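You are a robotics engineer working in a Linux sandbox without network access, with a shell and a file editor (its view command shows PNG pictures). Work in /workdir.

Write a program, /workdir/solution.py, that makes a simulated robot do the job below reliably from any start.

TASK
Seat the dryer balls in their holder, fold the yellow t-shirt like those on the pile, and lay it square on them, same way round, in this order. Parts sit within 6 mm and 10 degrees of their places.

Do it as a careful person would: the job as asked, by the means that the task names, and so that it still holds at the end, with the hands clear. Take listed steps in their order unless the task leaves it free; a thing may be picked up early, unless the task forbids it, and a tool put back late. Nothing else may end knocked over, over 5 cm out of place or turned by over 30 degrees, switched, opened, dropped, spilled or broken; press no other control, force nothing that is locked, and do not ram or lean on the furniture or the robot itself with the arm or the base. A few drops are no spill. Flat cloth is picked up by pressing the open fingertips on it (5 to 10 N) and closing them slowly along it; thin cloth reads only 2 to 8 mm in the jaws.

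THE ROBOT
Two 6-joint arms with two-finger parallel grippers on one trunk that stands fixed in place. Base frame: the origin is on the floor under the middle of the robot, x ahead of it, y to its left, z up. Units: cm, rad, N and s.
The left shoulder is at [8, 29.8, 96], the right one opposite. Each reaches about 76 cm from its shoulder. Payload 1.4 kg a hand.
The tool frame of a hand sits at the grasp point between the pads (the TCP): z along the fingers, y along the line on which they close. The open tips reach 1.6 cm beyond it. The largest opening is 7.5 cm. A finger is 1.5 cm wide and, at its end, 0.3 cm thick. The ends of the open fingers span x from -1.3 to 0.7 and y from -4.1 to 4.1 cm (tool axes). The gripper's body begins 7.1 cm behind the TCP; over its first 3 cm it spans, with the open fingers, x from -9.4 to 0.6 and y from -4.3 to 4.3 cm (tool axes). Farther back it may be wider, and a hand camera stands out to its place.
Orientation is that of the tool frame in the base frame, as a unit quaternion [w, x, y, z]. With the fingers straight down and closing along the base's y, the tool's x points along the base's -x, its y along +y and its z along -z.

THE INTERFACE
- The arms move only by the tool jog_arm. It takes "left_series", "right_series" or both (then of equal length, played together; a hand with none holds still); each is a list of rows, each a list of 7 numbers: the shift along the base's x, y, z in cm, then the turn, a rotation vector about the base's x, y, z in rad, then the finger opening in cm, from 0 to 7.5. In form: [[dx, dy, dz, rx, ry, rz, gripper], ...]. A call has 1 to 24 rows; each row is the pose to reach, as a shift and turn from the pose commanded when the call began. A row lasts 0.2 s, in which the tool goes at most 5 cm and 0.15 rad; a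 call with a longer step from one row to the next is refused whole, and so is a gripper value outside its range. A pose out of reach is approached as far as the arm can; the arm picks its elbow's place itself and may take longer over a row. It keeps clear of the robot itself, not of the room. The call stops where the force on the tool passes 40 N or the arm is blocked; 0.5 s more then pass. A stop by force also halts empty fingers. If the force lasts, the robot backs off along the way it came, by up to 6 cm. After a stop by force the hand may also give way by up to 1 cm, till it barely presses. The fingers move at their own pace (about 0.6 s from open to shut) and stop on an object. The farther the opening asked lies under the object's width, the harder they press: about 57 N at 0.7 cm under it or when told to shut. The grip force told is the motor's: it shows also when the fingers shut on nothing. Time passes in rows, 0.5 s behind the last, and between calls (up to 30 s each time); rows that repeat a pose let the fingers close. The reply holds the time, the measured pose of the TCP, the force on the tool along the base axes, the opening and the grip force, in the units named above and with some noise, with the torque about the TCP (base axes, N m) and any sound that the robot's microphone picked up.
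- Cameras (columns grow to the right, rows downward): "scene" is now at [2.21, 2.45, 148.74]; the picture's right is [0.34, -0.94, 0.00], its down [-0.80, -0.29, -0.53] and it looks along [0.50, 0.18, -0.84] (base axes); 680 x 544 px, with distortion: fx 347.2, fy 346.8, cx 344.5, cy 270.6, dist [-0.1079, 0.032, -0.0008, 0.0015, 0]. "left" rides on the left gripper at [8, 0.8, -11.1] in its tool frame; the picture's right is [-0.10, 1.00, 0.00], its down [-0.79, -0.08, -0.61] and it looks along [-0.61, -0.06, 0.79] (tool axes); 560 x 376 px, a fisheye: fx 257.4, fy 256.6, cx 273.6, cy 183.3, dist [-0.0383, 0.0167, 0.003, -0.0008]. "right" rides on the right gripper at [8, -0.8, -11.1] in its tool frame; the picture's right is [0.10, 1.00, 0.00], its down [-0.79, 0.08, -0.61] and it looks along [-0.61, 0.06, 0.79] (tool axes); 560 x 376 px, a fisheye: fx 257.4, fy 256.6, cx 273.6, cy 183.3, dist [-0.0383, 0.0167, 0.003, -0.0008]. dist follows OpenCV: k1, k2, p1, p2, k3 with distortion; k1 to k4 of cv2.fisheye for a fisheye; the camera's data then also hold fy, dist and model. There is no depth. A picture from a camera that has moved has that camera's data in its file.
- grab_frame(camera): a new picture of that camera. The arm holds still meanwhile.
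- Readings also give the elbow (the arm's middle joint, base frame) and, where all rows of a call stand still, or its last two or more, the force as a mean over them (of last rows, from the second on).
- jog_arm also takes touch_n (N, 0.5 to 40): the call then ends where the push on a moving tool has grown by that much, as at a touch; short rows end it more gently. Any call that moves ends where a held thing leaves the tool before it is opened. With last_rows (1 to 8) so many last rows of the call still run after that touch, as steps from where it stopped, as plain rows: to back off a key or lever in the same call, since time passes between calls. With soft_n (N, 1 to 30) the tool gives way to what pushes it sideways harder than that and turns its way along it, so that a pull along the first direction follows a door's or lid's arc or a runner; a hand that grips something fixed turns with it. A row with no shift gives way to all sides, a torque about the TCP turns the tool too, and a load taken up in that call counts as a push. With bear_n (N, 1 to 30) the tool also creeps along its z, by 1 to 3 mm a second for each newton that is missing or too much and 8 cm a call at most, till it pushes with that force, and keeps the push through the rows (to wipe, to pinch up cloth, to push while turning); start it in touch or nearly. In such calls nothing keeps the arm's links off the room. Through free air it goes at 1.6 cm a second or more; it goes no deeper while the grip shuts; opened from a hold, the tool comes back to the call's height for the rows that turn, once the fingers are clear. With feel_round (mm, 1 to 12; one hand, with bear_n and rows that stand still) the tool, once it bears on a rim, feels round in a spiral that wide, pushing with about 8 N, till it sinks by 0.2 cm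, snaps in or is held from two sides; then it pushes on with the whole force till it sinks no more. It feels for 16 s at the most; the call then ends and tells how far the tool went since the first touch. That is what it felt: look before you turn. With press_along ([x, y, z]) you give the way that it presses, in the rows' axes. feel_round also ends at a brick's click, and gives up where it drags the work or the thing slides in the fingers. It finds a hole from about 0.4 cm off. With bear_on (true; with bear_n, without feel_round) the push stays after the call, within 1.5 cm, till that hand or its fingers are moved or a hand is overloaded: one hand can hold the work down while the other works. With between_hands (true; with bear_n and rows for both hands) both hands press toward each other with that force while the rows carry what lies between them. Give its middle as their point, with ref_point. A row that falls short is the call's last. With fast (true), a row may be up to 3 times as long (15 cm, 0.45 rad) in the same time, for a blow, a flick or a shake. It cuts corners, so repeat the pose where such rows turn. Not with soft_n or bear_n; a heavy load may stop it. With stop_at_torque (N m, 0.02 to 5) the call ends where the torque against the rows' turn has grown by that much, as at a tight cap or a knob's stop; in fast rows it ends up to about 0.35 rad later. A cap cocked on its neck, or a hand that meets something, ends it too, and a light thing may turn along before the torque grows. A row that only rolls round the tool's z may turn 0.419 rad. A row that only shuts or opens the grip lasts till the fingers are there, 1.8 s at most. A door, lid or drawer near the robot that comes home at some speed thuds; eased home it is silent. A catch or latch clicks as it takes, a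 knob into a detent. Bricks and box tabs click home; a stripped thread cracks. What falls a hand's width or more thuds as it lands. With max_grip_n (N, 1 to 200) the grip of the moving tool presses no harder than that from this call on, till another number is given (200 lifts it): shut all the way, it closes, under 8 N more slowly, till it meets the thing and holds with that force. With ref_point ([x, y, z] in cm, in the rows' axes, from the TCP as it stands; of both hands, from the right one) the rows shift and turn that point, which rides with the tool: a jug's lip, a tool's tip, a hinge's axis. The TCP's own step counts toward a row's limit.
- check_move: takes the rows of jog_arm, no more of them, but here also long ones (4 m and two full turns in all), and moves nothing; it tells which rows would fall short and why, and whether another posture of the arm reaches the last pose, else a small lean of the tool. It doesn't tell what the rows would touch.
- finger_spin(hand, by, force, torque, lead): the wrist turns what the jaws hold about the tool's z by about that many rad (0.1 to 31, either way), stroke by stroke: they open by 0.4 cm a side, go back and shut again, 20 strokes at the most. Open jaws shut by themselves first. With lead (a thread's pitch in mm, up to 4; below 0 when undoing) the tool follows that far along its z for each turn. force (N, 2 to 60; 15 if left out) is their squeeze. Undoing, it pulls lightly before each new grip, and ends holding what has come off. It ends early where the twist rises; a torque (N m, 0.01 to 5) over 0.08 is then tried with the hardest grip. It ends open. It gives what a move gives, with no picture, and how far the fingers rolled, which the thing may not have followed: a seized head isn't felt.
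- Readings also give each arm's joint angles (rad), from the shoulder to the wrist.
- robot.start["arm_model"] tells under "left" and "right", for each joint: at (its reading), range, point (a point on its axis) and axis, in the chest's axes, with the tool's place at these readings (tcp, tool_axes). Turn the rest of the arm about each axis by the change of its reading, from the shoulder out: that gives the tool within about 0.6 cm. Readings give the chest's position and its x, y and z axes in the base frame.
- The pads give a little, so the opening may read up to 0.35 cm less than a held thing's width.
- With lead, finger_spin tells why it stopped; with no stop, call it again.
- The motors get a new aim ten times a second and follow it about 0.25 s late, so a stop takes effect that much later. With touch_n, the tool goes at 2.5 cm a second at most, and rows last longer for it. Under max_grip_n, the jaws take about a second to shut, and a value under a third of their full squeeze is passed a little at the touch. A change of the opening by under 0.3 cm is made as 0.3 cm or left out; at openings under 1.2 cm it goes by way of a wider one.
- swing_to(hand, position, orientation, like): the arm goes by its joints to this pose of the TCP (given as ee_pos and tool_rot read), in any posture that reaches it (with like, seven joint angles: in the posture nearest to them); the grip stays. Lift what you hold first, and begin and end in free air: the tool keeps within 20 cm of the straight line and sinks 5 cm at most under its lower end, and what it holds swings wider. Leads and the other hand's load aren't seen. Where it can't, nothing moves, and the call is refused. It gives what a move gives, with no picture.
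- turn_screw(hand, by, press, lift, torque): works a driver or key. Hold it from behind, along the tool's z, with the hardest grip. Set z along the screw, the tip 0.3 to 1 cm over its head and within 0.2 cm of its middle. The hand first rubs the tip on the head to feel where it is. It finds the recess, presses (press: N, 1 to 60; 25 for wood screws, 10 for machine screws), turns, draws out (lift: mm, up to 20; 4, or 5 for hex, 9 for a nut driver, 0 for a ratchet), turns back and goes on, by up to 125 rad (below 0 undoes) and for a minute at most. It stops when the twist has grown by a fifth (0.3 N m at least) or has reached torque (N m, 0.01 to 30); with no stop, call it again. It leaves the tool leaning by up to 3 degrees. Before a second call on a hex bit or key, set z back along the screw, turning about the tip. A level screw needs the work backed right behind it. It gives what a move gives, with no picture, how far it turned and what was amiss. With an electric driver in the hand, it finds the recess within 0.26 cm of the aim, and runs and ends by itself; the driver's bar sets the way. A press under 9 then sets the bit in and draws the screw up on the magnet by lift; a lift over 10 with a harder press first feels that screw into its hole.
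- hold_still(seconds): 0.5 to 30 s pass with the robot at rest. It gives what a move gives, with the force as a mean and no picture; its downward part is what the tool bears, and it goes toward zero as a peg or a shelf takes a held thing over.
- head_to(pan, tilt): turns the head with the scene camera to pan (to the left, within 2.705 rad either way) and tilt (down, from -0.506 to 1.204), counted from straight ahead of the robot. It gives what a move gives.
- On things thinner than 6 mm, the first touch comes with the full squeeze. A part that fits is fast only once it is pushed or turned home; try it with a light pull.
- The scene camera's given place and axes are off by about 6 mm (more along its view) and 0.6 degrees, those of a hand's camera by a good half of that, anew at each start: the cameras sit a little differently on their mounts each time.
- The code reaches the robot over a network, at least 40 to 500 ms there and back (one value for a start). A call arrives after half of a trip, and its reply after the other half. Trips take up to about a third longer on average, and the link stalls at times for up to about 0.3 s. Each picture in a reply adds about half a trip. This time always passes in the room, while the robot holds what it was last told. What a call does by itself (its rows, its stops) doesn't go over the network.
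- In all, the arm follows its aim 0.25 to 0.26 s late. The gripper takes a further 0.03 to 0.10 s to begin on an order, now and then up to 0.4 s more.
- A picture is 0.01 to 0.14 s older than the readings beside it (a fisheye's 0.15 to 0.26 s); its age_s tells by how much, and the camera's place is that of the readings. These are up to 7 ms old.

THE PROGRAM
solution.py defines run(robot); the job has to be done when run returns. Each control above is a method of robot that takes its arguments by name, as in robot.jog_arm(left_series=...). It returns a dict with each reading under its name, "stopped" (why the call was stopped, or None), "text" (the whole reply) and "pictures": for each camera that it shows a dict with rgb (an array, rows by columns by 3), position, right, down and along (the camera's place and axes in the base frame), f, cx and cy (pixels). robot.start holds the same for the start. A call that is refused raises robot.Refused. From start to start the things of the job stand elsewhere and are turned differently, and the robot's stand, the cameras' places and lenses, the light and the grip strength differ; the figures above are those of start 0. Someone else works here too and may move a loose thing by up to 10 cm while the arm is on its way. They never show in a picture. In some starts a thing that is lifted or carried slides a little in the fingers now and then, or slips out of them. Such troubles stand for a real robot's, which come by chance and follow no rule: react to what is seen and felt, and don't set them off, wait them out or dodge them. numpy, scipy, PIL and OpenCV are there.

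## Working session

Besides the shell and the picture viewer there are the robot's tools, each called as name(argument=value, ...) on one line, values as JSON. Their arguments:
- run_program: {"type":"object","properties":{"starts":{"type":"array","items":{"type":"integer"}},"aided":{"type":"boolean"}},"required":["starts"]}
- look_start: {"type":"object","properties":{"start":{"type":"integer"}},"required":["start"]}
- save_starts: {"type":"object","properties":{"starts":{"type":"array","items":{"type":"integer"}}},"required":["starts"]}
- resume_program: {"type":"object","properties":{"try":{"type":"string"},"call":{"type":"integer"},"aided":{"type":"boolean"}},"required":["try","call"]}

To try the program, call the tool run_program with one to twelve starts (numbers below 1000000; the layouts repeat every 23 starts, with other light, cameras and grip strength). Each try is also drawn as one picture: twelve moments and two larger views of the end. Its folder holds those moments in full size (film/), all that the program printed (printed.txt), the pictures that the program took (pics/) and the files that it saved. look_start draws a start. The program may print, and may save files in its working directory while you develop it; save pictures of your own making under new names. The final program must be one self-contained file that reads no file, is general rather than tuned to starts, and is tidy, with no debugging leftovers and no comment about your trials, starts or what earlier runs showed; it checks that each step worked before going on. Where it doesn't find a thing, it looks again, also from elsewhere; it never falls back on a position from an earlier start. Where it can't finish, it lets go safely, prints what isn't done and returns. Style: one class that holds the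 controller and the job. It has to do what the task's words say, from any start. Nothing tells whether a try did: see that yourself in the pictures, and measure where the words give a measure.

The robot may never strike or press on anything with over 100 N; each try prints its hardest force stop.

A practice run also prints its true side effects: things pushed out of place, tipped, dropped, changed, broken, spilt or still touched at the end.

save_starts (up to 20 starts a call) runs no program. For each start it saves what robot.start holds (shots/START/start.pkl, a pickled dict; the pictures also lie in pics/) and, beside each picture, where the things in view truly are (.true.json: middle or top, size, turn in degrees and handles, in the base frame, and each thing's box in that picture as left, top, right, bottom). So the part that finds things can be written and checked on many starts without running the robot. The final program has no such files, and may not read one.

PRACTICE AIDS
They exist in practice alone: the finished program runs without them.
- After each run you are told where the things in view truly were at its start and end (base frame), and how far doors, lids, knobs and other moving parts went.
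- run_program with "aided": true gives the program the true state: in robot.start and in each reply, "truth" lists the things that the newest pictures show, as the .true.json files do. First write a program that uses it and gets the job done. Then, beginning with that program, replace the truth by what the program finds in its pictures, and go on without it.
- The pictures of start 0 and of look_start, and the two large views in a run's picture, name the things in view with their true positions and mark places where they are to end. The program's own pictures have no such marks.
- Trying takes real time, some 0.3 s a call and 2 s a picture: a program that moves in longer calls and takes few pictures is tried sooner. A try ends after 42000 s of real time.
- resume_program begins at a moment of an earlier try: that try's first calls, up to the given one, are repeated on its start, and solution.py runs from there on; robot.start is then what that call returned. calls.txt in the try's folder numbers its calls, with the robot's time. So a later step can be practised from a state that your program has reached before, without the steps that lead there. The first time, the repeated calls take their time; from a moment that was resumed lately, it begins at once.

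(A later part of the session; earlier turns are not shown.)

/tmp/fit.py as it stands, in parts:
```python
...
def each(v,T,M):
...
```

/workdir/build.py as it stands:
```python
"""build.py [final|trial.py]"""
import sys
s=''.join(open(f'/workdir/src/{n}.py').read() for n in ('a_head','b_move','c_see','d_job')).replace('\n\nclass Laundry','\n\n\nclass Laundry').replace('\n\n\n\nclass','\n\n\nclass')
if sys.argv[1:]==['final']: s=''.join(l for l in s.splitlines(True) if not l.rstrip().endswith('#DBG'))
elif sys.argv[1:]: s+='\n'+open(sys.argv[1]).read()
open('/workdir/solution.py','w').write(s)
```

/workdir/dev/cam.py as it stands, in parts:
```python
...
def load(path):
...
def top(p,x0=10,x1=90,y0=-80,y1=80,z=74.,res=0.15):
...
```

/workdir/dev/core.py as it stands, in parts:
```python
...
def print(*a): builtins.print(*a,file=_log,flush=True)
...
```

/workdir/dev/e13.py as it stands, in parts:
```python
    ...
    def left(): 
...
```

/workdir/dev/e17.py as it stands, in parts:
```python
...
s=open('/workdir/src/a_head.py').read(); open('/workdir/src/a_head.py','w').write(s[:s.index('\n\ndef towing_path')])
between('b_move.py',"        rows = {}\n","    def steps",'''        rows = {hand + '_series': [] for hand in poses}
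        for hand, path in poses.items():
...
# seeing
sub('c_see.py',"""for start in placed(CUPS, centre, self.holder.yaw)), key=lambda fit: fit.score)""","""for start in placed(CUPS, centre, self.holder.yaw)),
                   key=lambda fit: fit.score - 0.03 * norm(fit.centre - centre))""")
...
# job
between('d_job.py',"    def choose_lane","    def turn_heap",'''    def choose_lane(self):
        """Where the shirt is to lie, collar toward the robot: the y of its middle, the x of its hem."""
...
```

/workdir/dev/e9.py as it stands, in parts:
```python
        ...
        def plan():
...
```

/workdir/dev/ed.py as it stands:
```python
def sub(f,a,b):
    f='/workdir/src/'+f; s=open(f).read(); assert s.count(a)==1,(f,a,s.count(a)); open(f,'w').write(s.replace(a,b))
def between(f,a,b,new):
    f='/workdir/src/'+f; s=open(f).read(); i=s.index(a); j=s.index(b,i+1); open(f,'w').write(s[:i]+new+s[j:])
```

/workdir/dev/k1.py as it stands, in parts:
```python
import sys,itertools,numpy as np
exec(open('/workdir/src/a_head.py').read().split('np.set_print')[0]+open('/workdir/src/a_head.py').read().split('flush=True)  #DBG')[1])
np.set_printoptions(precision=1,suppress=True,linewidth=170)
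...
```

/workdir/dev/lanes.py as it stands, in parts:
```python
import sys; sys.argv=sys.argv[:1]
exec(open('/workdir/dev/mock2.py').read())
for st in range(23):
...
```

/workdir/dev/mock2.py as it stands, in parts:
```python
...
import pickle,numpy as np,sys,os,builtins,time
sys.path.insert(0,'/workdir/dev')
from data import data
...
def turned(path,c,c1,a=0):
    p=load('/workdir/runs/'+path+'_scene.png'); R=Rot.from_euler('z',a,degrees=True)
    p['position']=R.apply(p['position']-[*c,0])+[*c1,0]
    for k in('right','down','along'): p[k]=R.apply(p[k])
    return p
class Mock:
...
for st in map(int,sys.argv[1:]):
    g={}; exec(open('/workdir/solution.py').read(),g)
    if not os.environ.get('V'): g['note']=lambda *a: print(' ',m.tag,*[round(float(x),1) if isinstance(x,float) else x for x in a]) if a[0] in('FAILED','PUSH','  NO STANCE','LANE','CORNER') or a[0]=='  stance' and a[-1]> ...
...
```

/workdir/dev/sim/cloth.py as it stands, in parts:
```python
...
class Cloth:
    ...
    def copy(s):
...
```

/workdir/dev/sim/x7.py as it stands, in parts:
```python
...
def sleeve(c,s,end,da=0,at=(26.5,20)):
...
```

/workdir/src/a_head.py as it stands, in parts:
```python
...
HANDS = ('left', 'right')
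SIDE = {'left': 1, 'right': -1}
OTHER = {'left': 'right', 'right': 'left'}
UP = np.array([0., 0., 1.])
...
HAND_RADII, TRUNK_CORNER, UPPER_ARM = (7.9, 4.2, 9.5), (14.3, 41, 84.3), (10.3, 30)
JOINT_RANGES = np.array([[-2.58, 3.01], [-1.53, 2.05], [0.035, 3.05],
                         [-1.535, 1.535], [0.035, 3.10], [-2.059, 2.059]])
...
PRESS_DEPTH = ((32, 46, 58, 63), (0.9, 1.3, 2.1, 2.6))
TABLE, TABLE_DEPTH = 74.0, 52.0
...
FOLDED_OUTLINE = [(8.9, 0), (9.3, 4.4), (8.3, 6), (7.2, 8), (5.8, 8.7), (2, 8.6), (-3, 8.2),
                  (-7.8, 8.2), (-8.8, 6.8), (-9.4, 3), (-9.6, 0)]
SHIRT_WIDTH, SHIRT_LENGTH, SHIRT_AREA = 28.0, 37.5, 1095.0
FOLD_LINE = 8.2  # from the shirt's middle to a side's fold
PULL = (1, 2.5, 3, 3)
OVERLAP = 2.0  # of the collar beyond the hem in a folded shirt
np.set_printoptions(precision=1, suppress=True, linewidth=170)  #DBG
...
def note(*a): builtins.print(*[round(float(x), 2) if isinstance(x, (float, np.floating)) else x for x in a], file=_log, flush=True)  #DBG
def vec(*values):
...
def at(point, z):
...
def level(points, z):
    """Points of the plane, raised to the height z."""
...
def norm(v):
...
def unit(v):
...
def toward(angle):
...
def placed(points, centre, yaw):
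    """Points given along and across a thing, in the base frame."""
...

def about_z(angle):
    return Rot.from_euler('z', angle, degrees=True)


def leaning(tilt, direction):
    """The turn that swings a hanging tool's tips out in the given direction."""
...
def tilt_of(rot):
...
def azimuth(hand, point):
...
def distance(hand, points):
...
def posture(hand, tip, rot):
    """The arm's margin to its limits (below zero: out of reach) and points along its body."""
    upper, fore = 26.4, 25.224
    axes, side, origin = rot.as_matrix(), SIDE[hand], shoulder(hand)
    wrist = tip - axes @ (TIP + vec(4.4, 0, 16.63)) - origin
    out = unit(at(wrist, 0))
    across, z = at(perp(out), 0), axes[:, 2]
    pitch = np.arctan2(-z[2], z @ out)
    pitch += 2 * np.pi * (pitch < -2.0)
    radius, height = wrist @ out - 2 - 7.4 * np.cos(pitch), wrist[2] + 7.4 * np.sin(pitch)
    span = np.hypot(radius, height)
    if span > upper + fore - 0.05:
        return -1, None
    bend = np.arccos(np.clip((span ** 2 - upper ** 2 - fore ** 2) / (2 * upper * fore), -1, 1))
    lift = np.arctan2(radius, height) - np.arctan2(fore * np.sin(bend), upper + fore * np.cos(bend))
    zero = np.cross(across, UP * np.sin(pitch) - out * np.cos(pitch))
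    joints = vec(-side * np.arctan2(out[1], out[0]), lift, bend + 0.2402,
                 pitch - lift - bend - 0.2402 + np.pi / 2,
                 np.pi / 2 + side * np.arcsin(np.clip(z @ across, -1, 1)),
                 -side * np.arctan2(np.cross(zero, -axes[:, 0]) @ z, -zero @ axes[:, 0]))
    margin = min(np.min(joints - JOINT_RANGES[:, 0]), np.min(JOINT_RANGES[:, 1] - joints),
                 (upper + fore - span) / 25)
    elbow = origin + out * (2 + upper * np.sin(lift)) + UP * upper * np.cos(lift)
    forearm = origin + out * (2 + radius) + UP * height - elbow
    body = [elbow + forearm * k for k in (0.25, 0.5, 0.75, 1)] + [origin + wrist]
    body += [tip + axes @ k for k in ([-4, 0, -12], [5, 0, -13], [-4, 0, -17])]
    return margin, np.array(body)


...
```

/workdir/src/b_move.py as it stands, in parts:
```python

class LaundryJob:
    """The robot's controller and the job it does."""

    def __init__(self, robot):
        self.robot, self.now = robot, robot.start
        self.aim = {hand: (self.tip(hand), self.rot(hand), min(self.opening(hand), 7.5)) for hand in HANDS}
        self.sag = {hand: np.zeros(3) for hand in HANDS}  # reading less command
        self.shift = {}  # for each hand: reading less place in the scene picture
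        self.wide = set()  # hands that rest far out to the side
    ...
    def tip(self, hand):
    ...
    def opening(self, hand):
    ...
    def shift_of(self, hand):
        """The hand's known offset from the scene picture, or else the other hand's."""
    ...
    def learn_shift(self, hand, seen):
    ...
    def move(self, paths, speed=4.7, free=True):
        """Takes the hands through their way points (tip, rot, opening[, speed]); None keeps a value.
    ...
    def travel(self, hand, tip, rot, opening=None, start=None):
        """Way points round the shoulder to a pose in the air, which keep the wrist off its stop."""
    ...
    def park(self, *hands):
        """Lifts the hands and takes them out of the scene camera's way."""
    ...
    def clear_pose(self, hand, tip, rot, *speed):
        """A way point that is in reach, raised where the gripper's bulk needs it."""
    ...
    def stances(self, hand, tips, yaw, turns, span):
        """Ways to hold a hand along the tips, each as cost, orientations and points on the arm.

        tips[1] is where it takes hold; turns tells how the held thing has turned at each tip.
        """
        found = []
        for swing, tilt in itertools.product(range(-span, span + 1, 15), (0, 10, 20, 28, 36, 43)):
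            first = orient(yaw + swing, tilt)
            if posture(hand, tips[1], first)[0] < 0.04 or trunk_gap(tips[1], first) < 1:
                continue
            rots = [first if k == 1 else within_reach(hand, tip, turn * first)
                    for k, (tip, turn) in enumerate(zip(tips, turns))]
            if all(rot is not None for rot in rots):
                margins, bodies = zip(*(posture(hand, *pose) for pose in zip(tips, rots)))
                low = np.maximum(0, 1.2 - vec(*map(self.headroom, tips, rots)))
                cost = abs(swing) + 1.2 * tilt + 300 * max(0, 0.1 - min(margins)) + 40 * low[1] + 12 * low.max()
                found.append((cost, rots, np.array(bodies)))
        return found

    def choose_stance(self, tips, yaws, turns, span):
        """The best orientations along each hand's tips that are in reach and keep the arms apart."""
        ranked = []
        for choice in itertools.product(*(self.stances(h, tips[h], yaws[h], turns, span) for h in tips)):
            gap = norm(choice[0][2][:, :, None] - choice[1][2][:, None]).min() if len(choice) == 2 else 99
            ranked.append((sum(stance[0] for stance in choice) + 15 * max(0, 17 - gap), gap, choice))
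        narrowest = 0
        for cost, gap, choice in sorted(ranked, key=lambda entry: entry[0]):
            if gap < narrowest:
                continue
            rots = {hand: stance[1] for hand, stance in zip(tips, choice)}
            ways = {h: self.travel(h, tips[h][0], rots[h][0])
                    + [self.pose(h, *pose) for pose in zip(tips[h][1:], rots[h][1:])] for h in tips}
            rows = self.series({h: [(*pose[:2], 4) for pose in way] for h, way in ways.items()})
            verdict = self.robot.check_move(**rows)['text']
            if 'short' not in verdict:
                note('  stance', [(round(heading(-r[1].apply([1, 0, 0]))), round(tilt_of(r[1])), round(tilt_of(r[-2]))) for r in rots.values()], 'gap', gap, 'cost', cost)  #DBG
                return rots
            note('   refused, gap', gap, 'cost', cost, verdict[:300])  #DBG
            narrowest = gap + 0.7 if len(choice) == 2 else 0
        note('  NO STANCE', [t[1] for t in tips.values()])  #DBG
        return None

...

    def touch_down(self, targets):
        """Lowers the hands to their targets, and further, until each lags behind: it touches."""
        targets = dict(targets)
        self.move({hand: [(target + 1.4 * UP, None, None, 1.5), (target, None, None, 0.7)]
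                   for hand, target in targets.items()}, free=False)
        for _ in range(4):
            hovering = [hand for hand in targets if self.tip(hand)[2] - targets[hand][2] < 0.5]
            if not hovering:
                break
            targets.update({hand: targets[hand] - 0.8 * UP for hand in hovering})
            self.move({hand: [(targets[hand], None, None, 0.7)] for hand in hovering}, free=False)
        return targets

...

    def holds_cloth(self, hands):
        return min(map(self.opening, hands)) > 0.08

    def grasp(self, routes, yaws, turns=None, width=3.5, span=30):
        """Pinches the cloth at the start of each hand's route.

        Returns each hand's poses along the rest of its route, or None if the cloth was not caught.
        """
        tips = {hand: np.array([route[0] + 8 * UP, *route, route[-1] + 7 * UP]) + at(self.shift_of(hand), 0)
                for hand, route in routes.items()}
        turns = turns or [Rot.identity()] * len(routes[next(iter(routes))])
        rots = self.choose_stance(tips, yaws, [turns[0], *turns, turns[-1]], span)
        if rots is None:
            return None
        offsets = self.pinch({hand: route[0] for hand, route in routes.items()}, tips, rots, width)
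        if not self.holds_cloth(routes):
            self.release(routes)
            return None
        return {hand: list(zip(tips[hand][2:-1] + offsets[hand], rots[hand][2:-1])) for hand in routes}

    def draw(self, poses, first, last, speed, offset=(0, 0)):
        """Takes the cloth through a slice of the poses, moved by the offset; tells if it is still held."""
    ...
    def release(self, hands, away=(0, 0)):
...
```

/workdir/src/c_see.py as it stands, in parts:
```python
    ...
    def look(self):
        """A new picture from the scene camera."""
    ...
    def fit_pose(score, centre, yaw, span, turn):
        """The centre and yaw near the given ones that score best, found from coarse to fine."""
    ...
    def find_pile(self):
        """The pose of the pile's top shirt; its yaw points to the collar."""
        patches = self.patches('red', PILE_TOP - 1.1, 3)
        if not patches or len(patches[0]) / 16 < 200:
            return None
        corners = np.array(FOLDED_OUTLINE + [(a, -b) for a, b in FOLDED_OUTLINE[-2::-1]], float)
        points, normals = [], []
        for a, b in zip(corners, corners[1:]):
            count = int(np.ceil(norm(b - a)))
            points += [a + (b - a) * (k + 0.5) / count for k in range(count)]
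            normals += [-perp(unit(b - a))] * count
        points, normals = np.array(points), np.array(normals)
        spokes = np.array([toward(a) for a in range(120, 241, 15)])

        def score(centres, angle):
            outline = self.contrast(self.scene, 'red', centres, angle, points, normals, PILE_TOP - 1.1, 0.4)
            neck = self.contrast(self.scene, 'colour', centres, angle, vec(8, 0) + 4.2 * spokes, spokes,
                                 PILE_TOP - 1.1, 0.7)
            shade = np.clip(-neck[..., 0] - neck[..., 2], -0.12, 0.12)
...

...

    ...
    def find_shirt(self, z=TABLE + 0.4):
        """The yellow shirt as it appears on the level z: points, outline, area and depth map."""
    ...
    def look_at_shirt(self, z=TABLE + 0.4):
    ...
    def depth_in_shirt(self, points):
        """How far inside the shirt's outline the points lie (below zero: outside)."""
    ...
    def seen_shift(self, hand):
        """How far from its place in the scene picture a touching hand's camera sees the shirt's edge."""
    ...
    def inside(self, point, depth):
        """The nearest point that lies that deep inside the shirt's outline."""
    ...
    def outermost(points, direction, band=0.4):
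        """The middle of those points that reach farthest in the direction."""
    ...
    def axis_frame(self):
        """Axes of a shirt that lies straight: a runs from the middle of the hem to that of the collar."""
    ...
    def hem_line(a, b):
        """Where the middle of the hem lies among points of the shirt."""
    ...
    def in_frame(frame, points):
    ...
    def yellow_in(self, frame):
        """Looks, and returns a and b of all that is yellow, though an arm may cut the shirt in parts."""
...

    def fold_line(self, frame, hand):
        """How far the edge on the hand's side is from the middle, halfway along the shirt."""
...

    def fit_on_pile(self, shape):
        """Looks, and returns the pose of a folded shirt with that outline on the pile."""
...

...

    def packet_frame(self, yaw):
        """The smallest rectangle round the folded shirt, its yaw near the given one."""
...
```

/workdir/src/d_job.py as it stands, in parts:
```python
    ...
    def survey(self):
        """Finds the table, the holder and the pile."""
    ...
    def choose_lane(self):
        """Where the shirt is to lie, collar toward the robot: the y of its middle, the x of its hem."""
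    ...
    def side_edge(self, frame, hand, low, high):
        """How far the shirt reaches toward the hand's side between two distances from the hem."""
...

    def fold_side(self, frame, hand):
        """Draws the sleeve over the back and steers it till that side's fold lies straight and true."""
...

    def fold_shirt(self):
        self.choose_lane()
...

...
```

View /tmp/a.png

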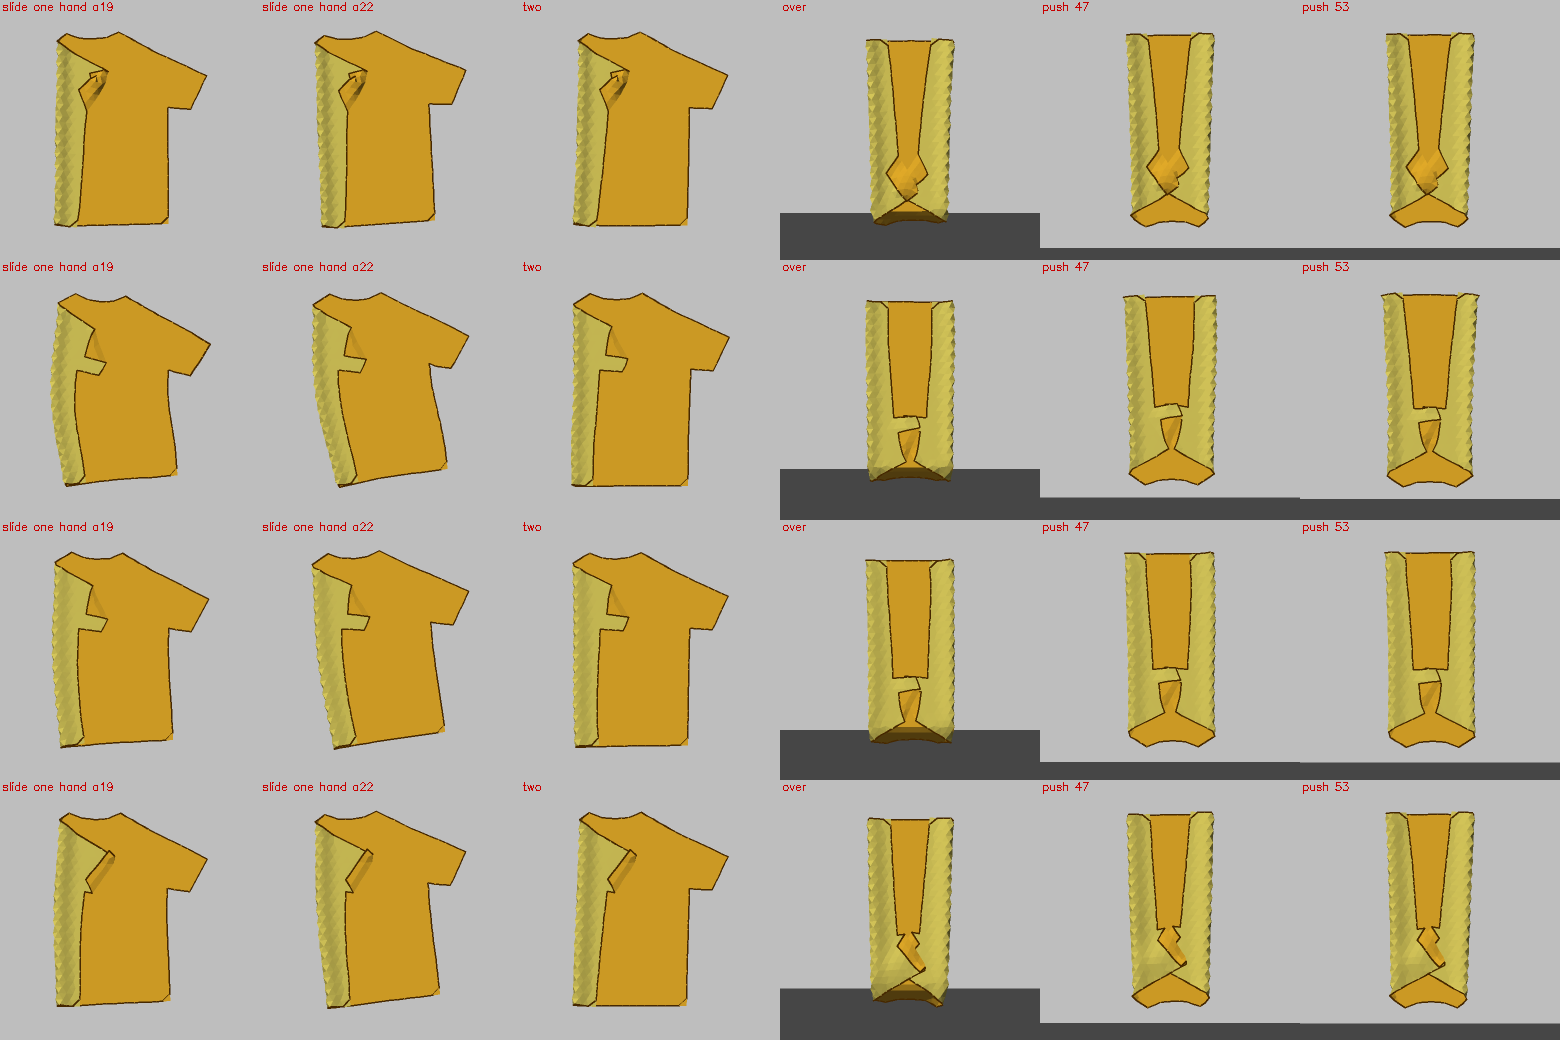

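```bash
cd /workdir; cat > /tmp/e1.py <<'E'
import sys; sys.path.insert(0,'/workdir/dev')
from ed import sub, between
# ---- head
sub('a_head.py', """JOINT_RANGES =""", """# Radii round the points that posture gives along an arm, which must keep off the other arm's.
ARM_RADII = np.array([4, 4, 4, 5.1, 6.8, 3.5, 2, 5.5, 3.9])
JOINT_RANGES =""")
sub('a_head.py', "([-4, 0, -12], [5, 0, -13], [-4, 0, -17])]", "([-4, 0, -12], [8, 0, -12], [-4, 0, -17], [0, 0, -3])]")
between('a_head.py', "SHIRT_WIDTH, SHIRT_LENGTH", "OVERLAP =", """# A spread shirt's outline without the sleeve: along the hem and one side, and from shoulder to neck.
BODY_OUTLINE = [(0, -7), (0, 13.5), (20, 14)], [(32.5, 13), (37.3, 5), (36.3, 2), (36.3, -2), (37.3, -5)]
SHIRT_WIDTH, SHIRT_LENGTH, SHIRT_AREA = 28.0, 37.5, 1095.0
FOLD_LINE = 8.2  # from the shirt's middle to a side's fold
""")
sub('a_head.py', "def about_z(angle):", '''def along_line(corners):
    """Points about 1 cm apart along a line of corners, and the direction of the line at each."""
    points, directions = [], []
    for a, b in zip(np.array(corners, float), np.array(corners[1:], float)):
        count = int(np.ceil(norm(b - a)))
        points += [a + (b - a) * (k + 0.5) / count for k in range(count)]
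        directions += [unit(b - a)] * count
    return np.array(points), np.array(directions)


def arc(start, end, height, angles):
    """Places between start and end, with their heights, on a bow that is flatter than a circle."""
    middle, radius = (start + end) / 2, (start - end) / 2
    return [(middle + radius * toward(t)[0], 0.8 + height * abs(radius) * toward(t)[1]) for t in angles]


def about_z(angle):''')
# ---- see
between('c_see.py', "        corners = np.array(FOLDED_OUTLINE +", "        spokes = np.array([toward(a) for a in range(120", """        points, directions = along_line(FOLDED_OUTLINE + [(a, -b) for a, b in FOLDED_OUTLINE[-2::-1]])
        normals = directions[:, ::-1] * (1, -1)
""")
between('c_see.py', "    def fold_line(", "    def fit_on_pile(", '''    def body_frame(self, sides):
        """Axes of the spread shirt, fitted to its outline on these sides; misfit tells how well."""
        half = np.concatenate([along_line(line)[0] for line in BODY_OUTLINE]) - (18, 0)
        points = np.concatenate([half * (1, -SIDE[side]) for side in sides])
        guess = self.axis_frame()
        middle = placed((18, 0), guess.origin, guess.yaw)
        points = points[placed(points, middle, guess.yaw)[:, 0] > self.edge + 0.5]

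        def score(centres, yaw):
            return -np.minimum(abs(self.depth_in_shirt(centres[:, None] + placed(points, 0, yaw))), 1.2).mean(1)

        fit = self.fit_pose(score, middle, guess.yaw, 4, 10)
        note('  body', placed((-18, 0), fit.centre, fit.yaw), fit.yaw, 'misfit', -fit.score)  #DBG
        return SimpleNamespace(origin=placed((-18, 0), fit.centre, fit.yaw), yaw=fit.yaw, misfit=-fit.score)

''')
# ---- move
sub('b_move.py', """            gap = norm(choice[0][2][:, :, None] - choice[1][2][:, None]).min() if len(choice) == 2 else 99
            ranked.append((sum(stance[0] for stance in choice) + 15 * max(0, 17 - gap), gap, choice))
        narrowest = 0
""", """            apart = norm(choice[0][2][:, :, None] - choice[-1][2][:, None]) - ARM_RADII[:, None] - ARM_RADII
            gap = apart.min() if len(choice) == 2 else 99
            ranked.append((sum(stance[0] for stance in choice) + 15 * max(0, 2.5 - gap), gap, choice))
        narrowest = -1
""")
sub('b_move.py', "narrowest = gap + 0.7 if len(choice) == 2 else 0", "narrowest = gap + 0.5 if len(choice) == 2 else 0")
between('b_move.py', "    def touch_down(", "    def holds_cloth(", '''    def plan(self, routes, yaws, turns, span):
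        """Each hand's tips and orientations along its route, with a pose in the air at either end."""
        tips = {hand: np.array([route[0] + 8 * UP, *route, route[-1] + 7 * UP]) + at(self.shift_of(hand), 0)
                for hand, route in routes.items()}
        turns = turns or [Rot.identity()] * len(routes[next(iter(routes))])
        return tips, self.choose_stance(tips, yaws, [turns[0], *turns, turns[-1]], span)

    def touch_down(self, hands, tips, rots, width):
        """Takes the open hands to their first spots and down, until each lags behind: it touches."""
        tilts = {hand: tilt_of(rots[hand][1]) for hand in hands}
        self.move({hand: self.travel(hand, tips[hand][0], rots[hand][0], width)
                   + [(tips[hand][1] + (3 + 0.03 * tilts[hand]) * UP, rots[hand][1], width, 3.5)]
                   for hand in hands})
        targets = {hand: tips[hand][1] + (0.03 * tilts[hand] - 0.6) * UP for hand in hands}
        self.move({hand: [(target + 1.4 * UP, None, None, 1.5), (target, None, None, 0.7)]
                   for hand, target in targets.items()}, free=False)
        for _ in range(4):
            hovering = [hand for hand in targets if self.tip(hand)[2] - targets[hand][2] < 0.5]
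            if not hovering:
                break
            targets.update({hand: targets[hand] - 0.8 * UP for hand in hovering})
            self.move({hand: [(targets[hand], None, None, 0.7)] for hand in hovering}, free=False)
        return targets

    def slide(self, spots, yaws, way):
        """Presses the open fingertips on the cloth at the spots and slides it that way over the table."""
        tips, rots = self.plan({hand: [at(spot, TABLE), at(spot + way, TABLE)] for hand, spot in spots.items()},
                               yaws, None, 30)
        note('SLIDE', spots, way)  #DBG
        if rots is None:
            return
        self.touch_down(spots, tips, rots, 6.5)
        paths = {}
        for hand in spots:
            depths = np.interp(distance(hand, tips[hand][1:3]), *PRESS_DEPTH)
            start, end = level(tips[hand][1:3, :2], self.tip(hand)[2] - 0.8 * depths)
            paths[hand] = [(start, None, None, 0.7), (end, rots[hand][2], None, 1.2),
                           (at(end, self.tip(hand)[2] + 2), None, None, 1.5), (tips[hand][3], rots[hand][3], None)]
        self.move(paths)
        self.park(*spots)

    def pinch(self, spots, tips, rots, width, firmer=0.0):
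        """Presses the open fingertips on the cloth at the spots and closes them along it.

        Returns by how much each hand had to be moved from its planned tip to get there.
        """
        targets = self.touch_down(spots, tips, rots, width)
        paths, offsets = {}, {}
        for hand, spot in spots.items():
            seen, tilt = self.seen_shift(hand), tilt_of(rots[hand][1])
            if seen is not None and tilt < 15:
                self.learn_shift(hand, seen)
            lowest_corner = 0.6 * min(1, tilt / 20) * unit(rots[hand][1].apply(UP)[:2])
            goal = lowest_corner + spot[:2] + (self.shift_of(hand) if seen is None else seen)
            offsets[hand] = at(goal - tips[hand][1][:2], 0)
            skid = 0.015 * tilt * toward(azimuth(hand, goal))
            touch = at(targets[hand][:2] + goal - skid - self.tip(hand)[:2], self.tip(hand)[2])
            note('  touch', hand, self.tip(hand), 'target', targets[hand], 'goal', goal, self.now[hand + '_contact_force'])  #DBG
            pressed = touch - (np.interp(distance(hand, goal), *PRESS_DEPTH) + firmer) * UP
            paths[hand] = [(at(targets[hand], touch[2] + 1.2), None, None), (touch + 1.2 * UP, None, None, 1),
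                           (touch + 0.4 * UP, None, None), (pressed + 0.3 * UP, None, None, 0.8)]
            closing = [gap for gap in width - 0.8 * np.arange(1, 4) if gap > 1.2] + [0, 0, 0]
            paths[hand] += [(pressed - 0.2 * (k % 2) * UP, None, gap) for k, gap in enumerate(closing)]
        self.move(paths, free=False)
        for hand in spots: note('  closed', hand, self.now['t'], self.tip(hand), self.now[hand + '_contact_force'], self.opening(hand))  #DBG
        return offsets

''')
between('b_move.py', "        tips = {hand: np.array([route[0] + 8 * UP, *route, route[-1] + 7 * UP]) + at(self.shift_of(hand), 0)\n                for hand, route in routes.items()}\n        turns = turns or [Rot.identity()] * len(routes[next(iter(routes))])\n        rots =", "        if not self.holds_cloth(routes):", '''        tips, rots = self.plan(routes, yaws, turns, span)
        if rots is None:
            return None
        spots = {hand: route[0][:2] for hand, route in routes.items()}
        offsets = self.pinch(spots, tips, rots, width)
        missed = {hand: self.inside(spot, self.depth_in_shirt(spot[None])[0] + 0.6)
                  for hand, spot in spots.items() if not self.holds_cloth([hand])}
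        if missed:
            self.move({hand: [(self.tip(hand) + 3 * UP, None, None, 1.5)] for hand in missed})
            offsets.update(self.pinch(missed, tips, rots, width, 0.5))
''')
# ---- job
between('d_job.py', "    def fold_side(", "    def fold_shirt(", '''    def sleeve_spot(self, frame, side, hand):
        """The outermost place on that side's sleeve which the hand is free to pinch."""
        spots = self.shirt.xy[self.shirt.depth > 1.5][::3]
        a, b = (self.in_frame(frame, spots) * (1, -SIDE[side])).T
        free = (distance(hand, spots) < 64) & (spots[:, 0] > self.edge + 2.5) & (a > 22)
        free &= norm(spots[:, None] - self.obstacles[::2, :2]).min(1) > 3.5
        return self.outermost(spots[free], placed((0, -SIDE[side]), 0, frame.yaw), 0.3)

    def fold_side(self, frame, side):
        """Folds one side in, with one hand at the corner of the hem and the other at the sleeve."""
        mirror = vec(1, -SIDE[side])
        corner = self.inside(placed((1.4, 11.7) * mirror, frame.origin, frame.yaw), 1.3)
        far = min(HANDS, key=lambda hand: distance(hand, corner))
        spots = {far: corner, OTHER[far]: self.sleeve_spot(frame, side, OTHER[far])}
        routes = {}
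        for hand, spot in spots.items():
            a, b = self.in_frame(frame, spot) * mirror
            flap = b - FOLD_LINE
            end = FOLD_LINE + 0.7 - 0.78 * flap
            route = arc(b, end, 0.87 - 0.02 * flap, (35, 80, 130)) + [(end, 1.2 + 0.1 * flap)]
            routes[hand] = [at(spot, TABLE)] + [at(placed((a - 0.2, b) * mirror, frame.origin, frame.yaw), TABLE + z)
                                                for b, z in route]
            note('SIDE', side, hand, a, b, end)  #DBG
        poses = self.grasp(routes, {hand: azimuth(hand, spot) for hand, spot in spots.items()}, width=3.2)
        if poses:
            self.draw(poses, 0, None, 3)
            self.look()  #DBG
            self.release(HANDS, dict.fromkeys(HANDS, placed((0, -1.2) * mirror, 0, frame.yaw)))

    def fold_sides(self):
        """Folds both sides in, so that a straight strip is left."""
        order = HANDS if self.lane < 0 else HANDS[::-1]
        for k, side in enumerate(order):
            for attempt in range(4):
                frame = self.body_frame(order[k:])
                if self.side_edge(frame, side, 18, 32) < FOLD_LINE + 4:
                    break
                if attempt == 3:
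                    raise RuntimeError('a side of the t-shirt does not fold in')
                self.fold_side(frame, side)
                self.look_at_shirt()

    def shoulder_spots(self, frame):
        """Where to pinch the strip on either side of its collar."""
        spots = {}
        for hand in HANDS:
            b = np.clip(self.side_edge(frame, hand, frame.length - 6, frame.length - 3) - 2.4, 5.2, 6.5)
            deep = self.in_frame(frame, self.shirt.xy[self.shirt.depth > 1.5])
            deep = deep[(abs(deep[:, 1] + SIDE[hand] * b) < 0.2) | (deep[:, 0] < 20)]
            spots[hand] = placed(deep[deep[:, 0].argmax()], frame.origin, frame.yaw)
        return spots

    def fold_in_half(self, frame):
        """Lifts the strip by its shoulders, draws it nearer, and lays them over on the hem."""
        nearest = frame.origin[0] - SHIRT_LENGTH + 2.5
        short = max(self.edge + 2.5, 29) - nearest
        if short > 0:
            middle = placed((16, 0), frame.origin, frame.yaw)
            hand = min(HANDS, key=lambda h: distance(h, middle))
            return self.slide({hand: middle}, {hand: frame.yaw - 180}, -(short + 1.5) * toward(frame.yaw))
        pull = max(0, min(frame.origin[0] - 57, nearest - 24, frame.origin[0] - self.edge - 23))
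        routes = {}
        for hand, spot in self.shoulder_spots(frame).items():
            start, b = self.in_frame(frame, spot)
            end, taut = pull + frame.length - start - OVERLAP, b + 0.6 * np.sign(b)
            route = [(start + min(pull, 1.5) - 0.5, 4), (start + pull - 2.2, 7)]
            route += arc(start + pull, end, 0.6, (60, 90, 120, 150)) + [(end, 2.6)]
            routes[hand] = [at(spot, TABLE)] + [at(placed((a, taut), frame.origin, frame.yaw), TABLE + z)
                                                for a, z in route]
            note('HALF', hand, frame.length, 'pull', pull, start, b)  #DBG
        turns = [leaning(-tilt, 0) for tilt in (0, 10, 18, 18, 12, 6, 0, 0)]
        poses = self.grasp(routes, {hand: frame.yaw - 180 - 40 * SIDE[hand] for hand in HANDS}, turns, 3.2, 15)
        if poses is None:
            return None
        if self.draw(poses, 0, 2, 3.5):
            a, b = self.yellow_in(frame)
            hem = self.hem_line(a, b)
            corners = np.percentile(b[a < hem + 4], (1, 99))
            note('  hem', hem - pull, corners)  #DBG
            offset = np.clip((hem - pull, corners.mean()), -3, 3)
            self.draw(poses, 2, None, 3.5, placed(offset, 0, frame.yaw))
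            self.look()  #DBG
        return self.release(HANDS, (2, 0))

''')
E
python3 /tmp/e1.py; grep -n "release(\|let_up" src/*.py
```

```text
src/b_move.py:262:            self.release(routes)
src/b_move.py:276:    def release(self, hands, away=(0, 0)):
src/b_move.py:277:        self.let_up(hands, away)
src/b_move.py:280:    def let_up(self, hands, away):
src/d_job.py:151:            self.release(HANDS)
src/d_job.py:166:            self.release(HANDS, (-2, 2))
src/d_job.py:182:            self.release(HANDS, (0, 2.5))
src/d_job.py:197:            self.release(HANDS, (1, 2))
src/d_job.py:249:            self.release(HANDS, dict.fromkeys(HANDS, placed((0, -1.2) * mirror, 0, frame.yaw)))
src/d_job.py:304:        return self.release(HANDS, (2, 0))
src/d_job.py:352:        self.release([hand])
```

```bash
cd /workdir; cat > /tmp/e2.py <<'E'
import sys; sys.path.insert(0,'/workdir/dev')
from ed import sub, between
s=open('/workdir/src/b_move.py').read(); i=s.index("    def release(")
open('/workdir/src/b_move.py','w').write(s[:i]+'''    def release(self, hands, away=(0, 0), apart=0.0):
        """Lets go of the cloth and parks the hands, which first move that way and apart as they rise."""
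        paths = {}
        for hand in hands:
            tip, rot = self.aim[hand][0] + self.sag[hand], self.aim[hand][1]
            tip[2] = max(tip[2], self.tip(hand)[2] - 0.2)
            aside = vec(away[0], away[1] + SIDE[hand] * apart, 0)
            paths[hand] = [(tip + 0.2 * k * UP, None, 3.0) for k in (1, 2, 3)]
            paths[hand] += [self.clear_pose(hand, tip + rise * UP + aside, rot, pace)
                            for rise, pace in ((2, 2), (7, 3.5))]
        self.move(paths)
        self.park(*hands)

''')
sub('d_job.py',"self.release(HANDS, (-2, 2))","self.release(HANDS, (-2, 0), 2)")
sub('d_job.py',"self.release(HANDS, (0, 2.5))","self.release(HANDS, apart=2.5)")
sub('d_job.py',"self.release(HANDS, (1, 2))","self.release(HANDS, (1, 0), 2)")
sub('d_job.py',"self.release(HANDS, dict.fromkeys(HANDS, placed((0, -1.2) * mirror, 0, frame.yaw)))","self.release(HANDS, placed((0, -1.2) * mirror, 0, frame.yaw))")
sub('c_see.py',"> 5200","> 9000")
E
python3 /tmp/e2.py
cat > dev/t4.py <<'E'
def trial(job, steps):
    job.shift = {'left': vec(0.0, -0.3), 'right': vec(1.4, 0.7)}
    job.survey(); job.choose_lane(); job.look_at_shirt()
    job.fold_sides()
    return []
E
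cat > dev/f1.py <<'E'
# body_frame on real flat pictures
import sys; sys.argv=sys.argv[:1]
exec(open('/workdir/dev/mock2.py').read())
g={}; exec(open('/workdir/solution.py').read(),g); J=g['LaundryJob']; import cv2
from cam import top
from PIL import Image
ims=[]
for p,edge,sides in [('015_start85/pics/074',26.6,2),('030_start255/pics/212',31.2,2),('030_start261/pics/111',26.4,2),('030_start269/pics/111',26.6,2),('030_start262/pics/119',36.2,2),('030_start253/pics/110',31.8,2),('030_start257/pics/107',22.8,2),('030_start265/pics/097',27,2),('015_start39/pics/074',26.6,2),('015_start62/pics/080',26.6,2),('015_start131/pics/074',26.6,2),('015_start16/pics/073',26.6,2),('015_start85/pics/082',26.6,1),('015_start39/pics/082',26.6,1),('030_start269/pics/127',26.6,1),('030_start255/pics/234',31.2,1),('030_start262/pics/139',36.2,1),('030_start253/pics/126',31.8,1)]:
    m=Mock(0,g); j=m.job=J(m); j.edge=edge; pic=load('/workdir/runs/'+p+'_scene.png'); j.scene=g['develop'](pic); j.shirt=j.find_shirt(); g['note']=lambda *a:None
    S=g['HANDS'][2-sides:]; f=j.body_frame(S); c=j.shirt.points.mean(0); D=54; s=300
    im=top(pic,x0=c[0]-D/2,x1=c[0]+D/2,y0=c[1]-D/2,y1=c[1]+D/2,res=D/s,z=74.4)[:s,:s].copy()
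    for side in S:
        for line in g['BODY_OUTLINE']:
            for q in g['placed'](g['along_line'](line)[0]*(1,-g['SIDE'][side]),f.origin,f.yaw): cv2.circle(im,(int((c[1]+D/2-q[1])*s/D),int((c[0]+D/2-q[0])*s/D)),1,(0,0,255),-1)
    cv2.putText(im,f'{p[:12]} {f.misfit:.2f} A{j.shirt.area:.0f}',(2,12),0,0.4,(255,0,0)); ims.append(im)
Image.fromarray(np.vstack([np.hstack(ims[i:i+6]) for i in range(0,len(ims),6)])).save('/tmp/a.png')
E
python3 build.py dev/t4.py; python3 dev/f1.py
```

```text
(no output)
```

View /tmp/a.png

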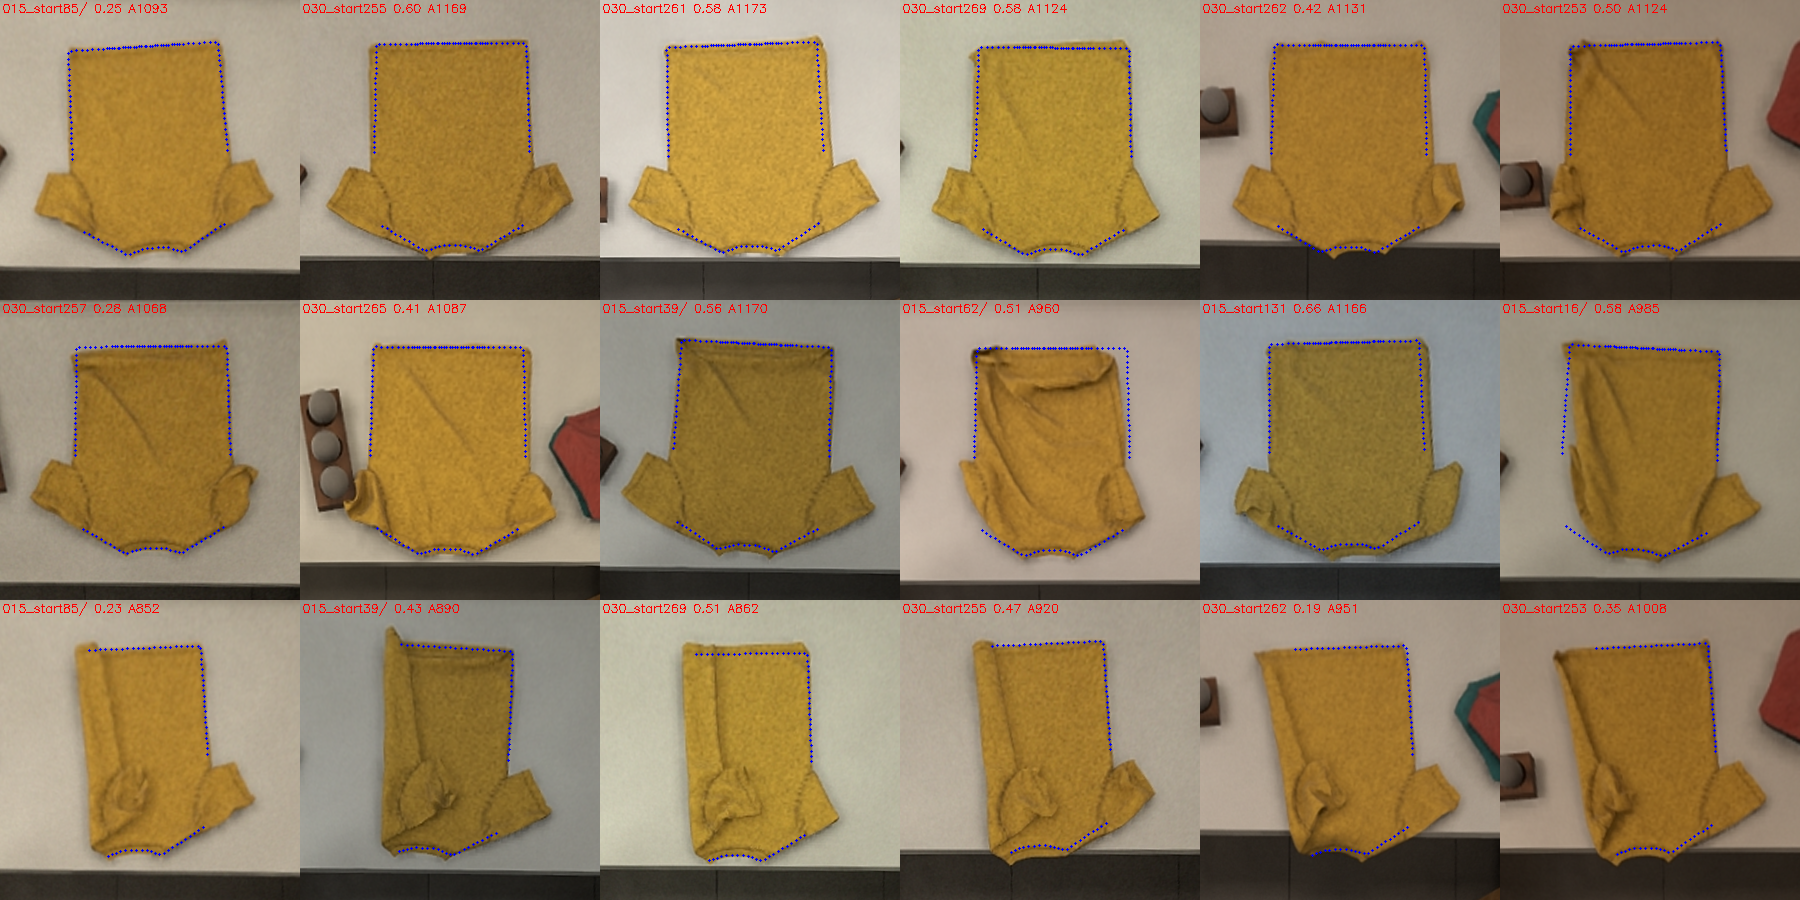

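```bash
cd /workdir; cat > /tmp/e3.py <<'E'
import sys; sys.path.insert(0,'/workdir/dev')
from ed import sub, between
between('c_see.py',"        def score(centres, yaw):\n            return -np.minimum(abs(self.depth_in_shirt(centres","    def fit_on_pile(",'''        def fitted(scale):
            def score(centres, yaw):
                depths = self.depth_in_shirt(centres[:, None] + placed(scale * points, 0, yaw))
                return -np.minimum(abs(depths), 1.5).mean(1)

            fit = self.fit_pose(score, middle, guess.yaw, 4, 10)
            return SimpleNamespace(origin=placed((-18 * scale, 0), fit.centre, fit.yaw), yaw=fit.yaw,
                                   misfit=-fit.score, length=SHIRT_LENGTH * scale)

        frame = min(map(fitted, (0.99, 1.005, 1.02, 1.035)), key=lambda fit: fit.misfit)
        note('  body', frame.origin, frame.yaw, 'misfit', frame.misfit, frame.length)  #DBG
        return frame

''')
sub('d_job.py',"        corner = self.inside(placed((1.4, 11.7) * mirror, frame.origin, frame.yaw), 1.3)","""        corner = vec(1.5, self.side_edge(frame, side, 3, 6) - 2) * mirror
        corner = self.inside(placed(corner, frame.origin, frame.yaw), 1.4)""")
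E
python3 /tmp/e3.py; python3 build.py dev/t4.py; sed -i 's/j.body_frame(S);/j.body_frame(S); print(p,round(f.misfit,2),round(f.length,1));/' dev/f1.py; python3 dev/f1.py
cat > dev/m4.py <<'E'
import sys; T=sys.argv[1]; sys.argv=sys.argv[:1]
exec(open('/workdir/dev/mock2.py').read())
g={}; exec(open('/workdir/solution.py').read(),g); m=Mock(16,g); j=m.job=g['LaundryJob'](m)
j.survey(); j.choose_lane(); m.tag='hang_by_hem'; j.hem,j.lane=66.3,-3.3; j.look_at_shirt()
if T=='side':
    for s in g['HANDS']: j.fold_side(j.body_frame(g['HANDS']),s)
else:
    m.tag='fold_sideright'; j.look_at_shirt(); j.fold_in_half(j.axis_frame()); j.hem=64; j.look_at_shirt(); j.fold_in_half(j.axis_frame())
print(m.n['t'])
E
python3 dev/m4.py side; python3 dev/m4.py half
```

```text
015_start85/pics/074 0.24 37.7
030_start255/pics/212 0.23 38.8
030_start261/pics/111 0.28 38.8
030_start269/pics/111 0.25 38.8
030_start262/pics/119 0.28 38.8
030_start253/pics/110 0.24 38.2
030_start257/pics/107 0.3 37.7
030_start265/pics/097 0.25 38.2
015_start39/pics/074 0.26 38.8
015_start62/pics/080 0.55 37.7
015_start131/pics/074 0.3 38.8
015_start16/pics/073 0.53 38.8
015_start85/pics/082 0.22 37.7
015_start39/pics/082 0.22 38.8
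030_start269/pics/127 0.26 38.8
030_start255/pics/234 0.3 38.8
030_start262/pics/139 0.18 38.8
030_start253/pics/126 0.23 38.8
SURVEY 5.0 0 edge 26.6 holder [50.4 32.1] 57.35 0.93 pile [ 46.6 -49.5] -25.5 1.07
LANE -4.0 gap 2.78 hem 68.0 edge 26.6 reach 66.19
LOOK 5.0 1 area 1094 []
  axis [66.1 -3.3] 183.53 L 36.96 [(2, 13.7, 13.7), (8, 14.1, 13.7), (14, 14.4, 13.6), (20, 14.6, 14.1), (26, 20.8, 20.3), (31, 16.6, 17.5)]
  body [66.2 -3.1] 183.53 misfit 0.26 37.69
SIDE left left 1.51 11.84 6.06
SIDE left right 27.21 19.13 0.37
  stance [(-20, 36, 42), (54, 36, 36)] gap 3.18 cost 86.4
  shift left no edge
  touch left [64.   8.6 74.3] target [64.   8.6 73.7] goal [64.6  8.4] [0.0, 0.0, -0.3]
  shift right no edge
  touch right [37.9 14.3 74.3] target [37.9 14.3 73.7] goal [38.3 14.8] [0.1, -0.4, 0.1]
  closed left 16.2 [64.1  8.6 74.3] [0.0, 0.0, -0.3] 0.3
  closed right 16.2 [37.9 14.3 74.3] [0.1, -0.4, 0.1] 0.3
  drawn True 19.3 [(array([65.1,  2.6, 75.6]), 0.3, [0.0, 0.0, -0.3]), (array([39.6, -3.9, 76.3]), 0.3, [0.1, -0.4, 0.1])]
  axis [66.1 -3.3] 183.53 L 36.96 [(2, 13.7, 13.7), (8, 14.1, 13.7), (14, 14.4, 13.6), (20, 14.6, 14.1), (26, 20.8, 20.3), (31, 16.6, 17.5)]
  body [66.2 -3.1] 183.53 misfit 0.26 37.69
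SIDE right right 1.58 12.0 5.93
SIDE right left 27.68 19.31 0.23
  stance [(14, 36, 39), (-58, 43, 43)] gap 1.44 cost 110.7
  shift right no edge
  touch right [ 65.4 -15.2  74.3] target [ 65.4 -15.2  73.7] goal [ 66.  -15.1] [0.1, -0.4, 0.1]
  shift left [0. 0.] + [-3.   0.5] n 45 cost 0.68
  touch left [ 39.8 -24.1  74.3] target [ 39.8 -24.1  73.1] goal [ 40.1 -24.6] [0.0, 0.0, -0.3]
  closed right 37.6 [ 65.5 -15.2  74.3] [0.1, -0.4, 0.1] 0.3
  closed left 37.6 [ 39.8 -24.1  74.3] [0.0, 0.0, -0.3] 0.3
  drawn True 40.7 [(array([65.8, -9. , 75.6]), 0.3, [0.1, -0.4, 0.1]), (array([39.1, -5.6, 76.3]), 0.3, [0.0, 0.0, -0.3])]
47.3
SURVEY 5.0 0 edge 26.6 holder [50.4 32.1] 57.35 0.93 pile [ 46.6 -49.5] -25.5 1.07
LANE -4.0 gap 2.78 hem 68.0 edge 26.6 reach 66.19
LOOK 5.0 1 area 1094 []
LOOK 5.0 1 area 578 []
  axis [67.8 -2.7] 185.17 L 37.42 [(2, 8.1, 7.7), (8, 8.0, 8.7), (14, 7.8, 8.8), (20, 7.7, 8.4), (26, 7.6, 7.9), (31, 7.8, 7.1)]
HALF left 37.42 pull 8.82 35.09 -5.3
HALF right 37.42 pull 8.82 34.21 5.02
  stance [(-35, 36, 36), (45, 0, 21)] gap 1.99 cost 50.78
  shift left [0. 0.] + [ 0.4 -1.6] n 163 cost 0.72
  touch left [32.4 -0.6 74.3] target [32.4 -0.6 73.7] goal [32.9 -0.9] [0.0, 0.0, -0.3]
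  shift right [0. 0.] + [ 2.  -0.3] n 51 cost 0.17
  touch right [ 34.2 -10.8  74.3] target [ 34.2 -10.8  73.4] goal [ 36.2 -11.1] [0.1, -0.4, 0.1]
  closed left 15.0 [32.5 -0.5 74.3] [0.0, 0.0, -0.3] 0.3
  closed right 15.0 [ 36.2 -11.1  74.3] [0.1, -0.4, 0.1] 0.3
  drawn True 16.5 [(array([26.2, -0.9, 81. ]), 0.3, [0.0, 0.0, -0.3]), (array([ 29.7, -12.3,  81. ]), 0.3, [0.1, -0.4, 0.1])]
  hem -8.63 [-7.8  7.5]
  drawn True 20.0 [(array([61.6,  2.4, 76.6]), 0.3, [0.0, 0.0, -0.3]), (array([63.3, -9.1, 76.6]), 0.3, [0.1, -0.4, 0.1])]
LOOK 26.6 1 area 579 []
  axis [65.5 -2.7] 185.07 L 37.33 [(2, 8.1, 7.7), (8, 8.0, 8.7), (14, 7.8, 8.9), (20, 7.7, 8.4), (26, 7.6, 7.9), (31, 7.7, 7.2)]
HALF left 37.33 pull 6.54 35.01 -5.26
HALF right 37.33 pull 6.54 34.72 5.01
  stance [(-35, 0, 33), (45, 43, 43)] gap 3.53 cost 51.6
  shift left [ 2.  -0.3] + [-0.8 -1.5] n 49 cost 0.37
  touch left [32.2 -0.9 74.3] target [32.2 -0.9 73.4] goal [31.4 -2.4] [0.0, 0.0, -0.3]
  shift right [ 2.  -0.3] + [ 2.3 -0.5] n 178 cost 0.56
  touch right [ 33.4 -11.1  74.3] target [ 33.4 -11.1  73.1] goal [ 33.8 -10.7] [0.1, -0.4, 0.1]
  closed left 38.1 [31.4 -2.4 74.3] [0.0, 0.0, -0.3] 0.3
  closed right 38.1 [ 33.3 -11.   74.3] [0.1, -0.4, 0.1] 0.3
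  drawn True 39.6 [(array([27. , -2.2, 81. ]), 0.3, [0.0, 0.0, -0.3]), (array([ 29.6, -11.7,  81. ]), 0.3, [0.1, -0.4, 0.1])]
  hem -6.3 [-7.8  7.5]
  drawn True 43.1 [(array([62.4,  1.1, 76.6]), 0.3, [0.0, 0.0, -0.3]), (array([64.3, -8.4, 76.6]), 0.3, [0.1, -0.4, 0.1])]
50.1
```

```bash
cd /workdir; python3 - <<'E'
import sys; sys.path.insert(0,'/workdir/dev')
from ed import sub, between
sub('b_move.py',"abs(swing) + 1.2 * tilt +","abs(swing) + 0.04 * tilt ** 2 +")
sub('b_move.py',"15 * max(0, 2.5 - gap)","15 * max(0, 2 - gap)")
E
cat > dev/t4.py <<'E'
def trial(job, steps):
    job.shift = {'left': vec(0.0, -0.3), 'right': vec(1.4, 0.7)}
    job.survey(); job.choose_lane(); job.look_at_shirt()
    job.fold_sides()
    for _ in range(2):
        job.fold_in_half(job.axis_frame())
        job.look_at_shirt(TABLE + 0.8)
        if job.packet_frame(0).length < 26: break
    return []
E
python3 build.py dev/t4.py; python3 dev/m4.py half | grep stance
```

```text
  stance [(-35, 28, 28), (45, 20, 23)] gap 1.7 cost 51.87
  stance [(-35, 20, 29), (45, 28, 28)] gap 1.47 cost 55.27
```

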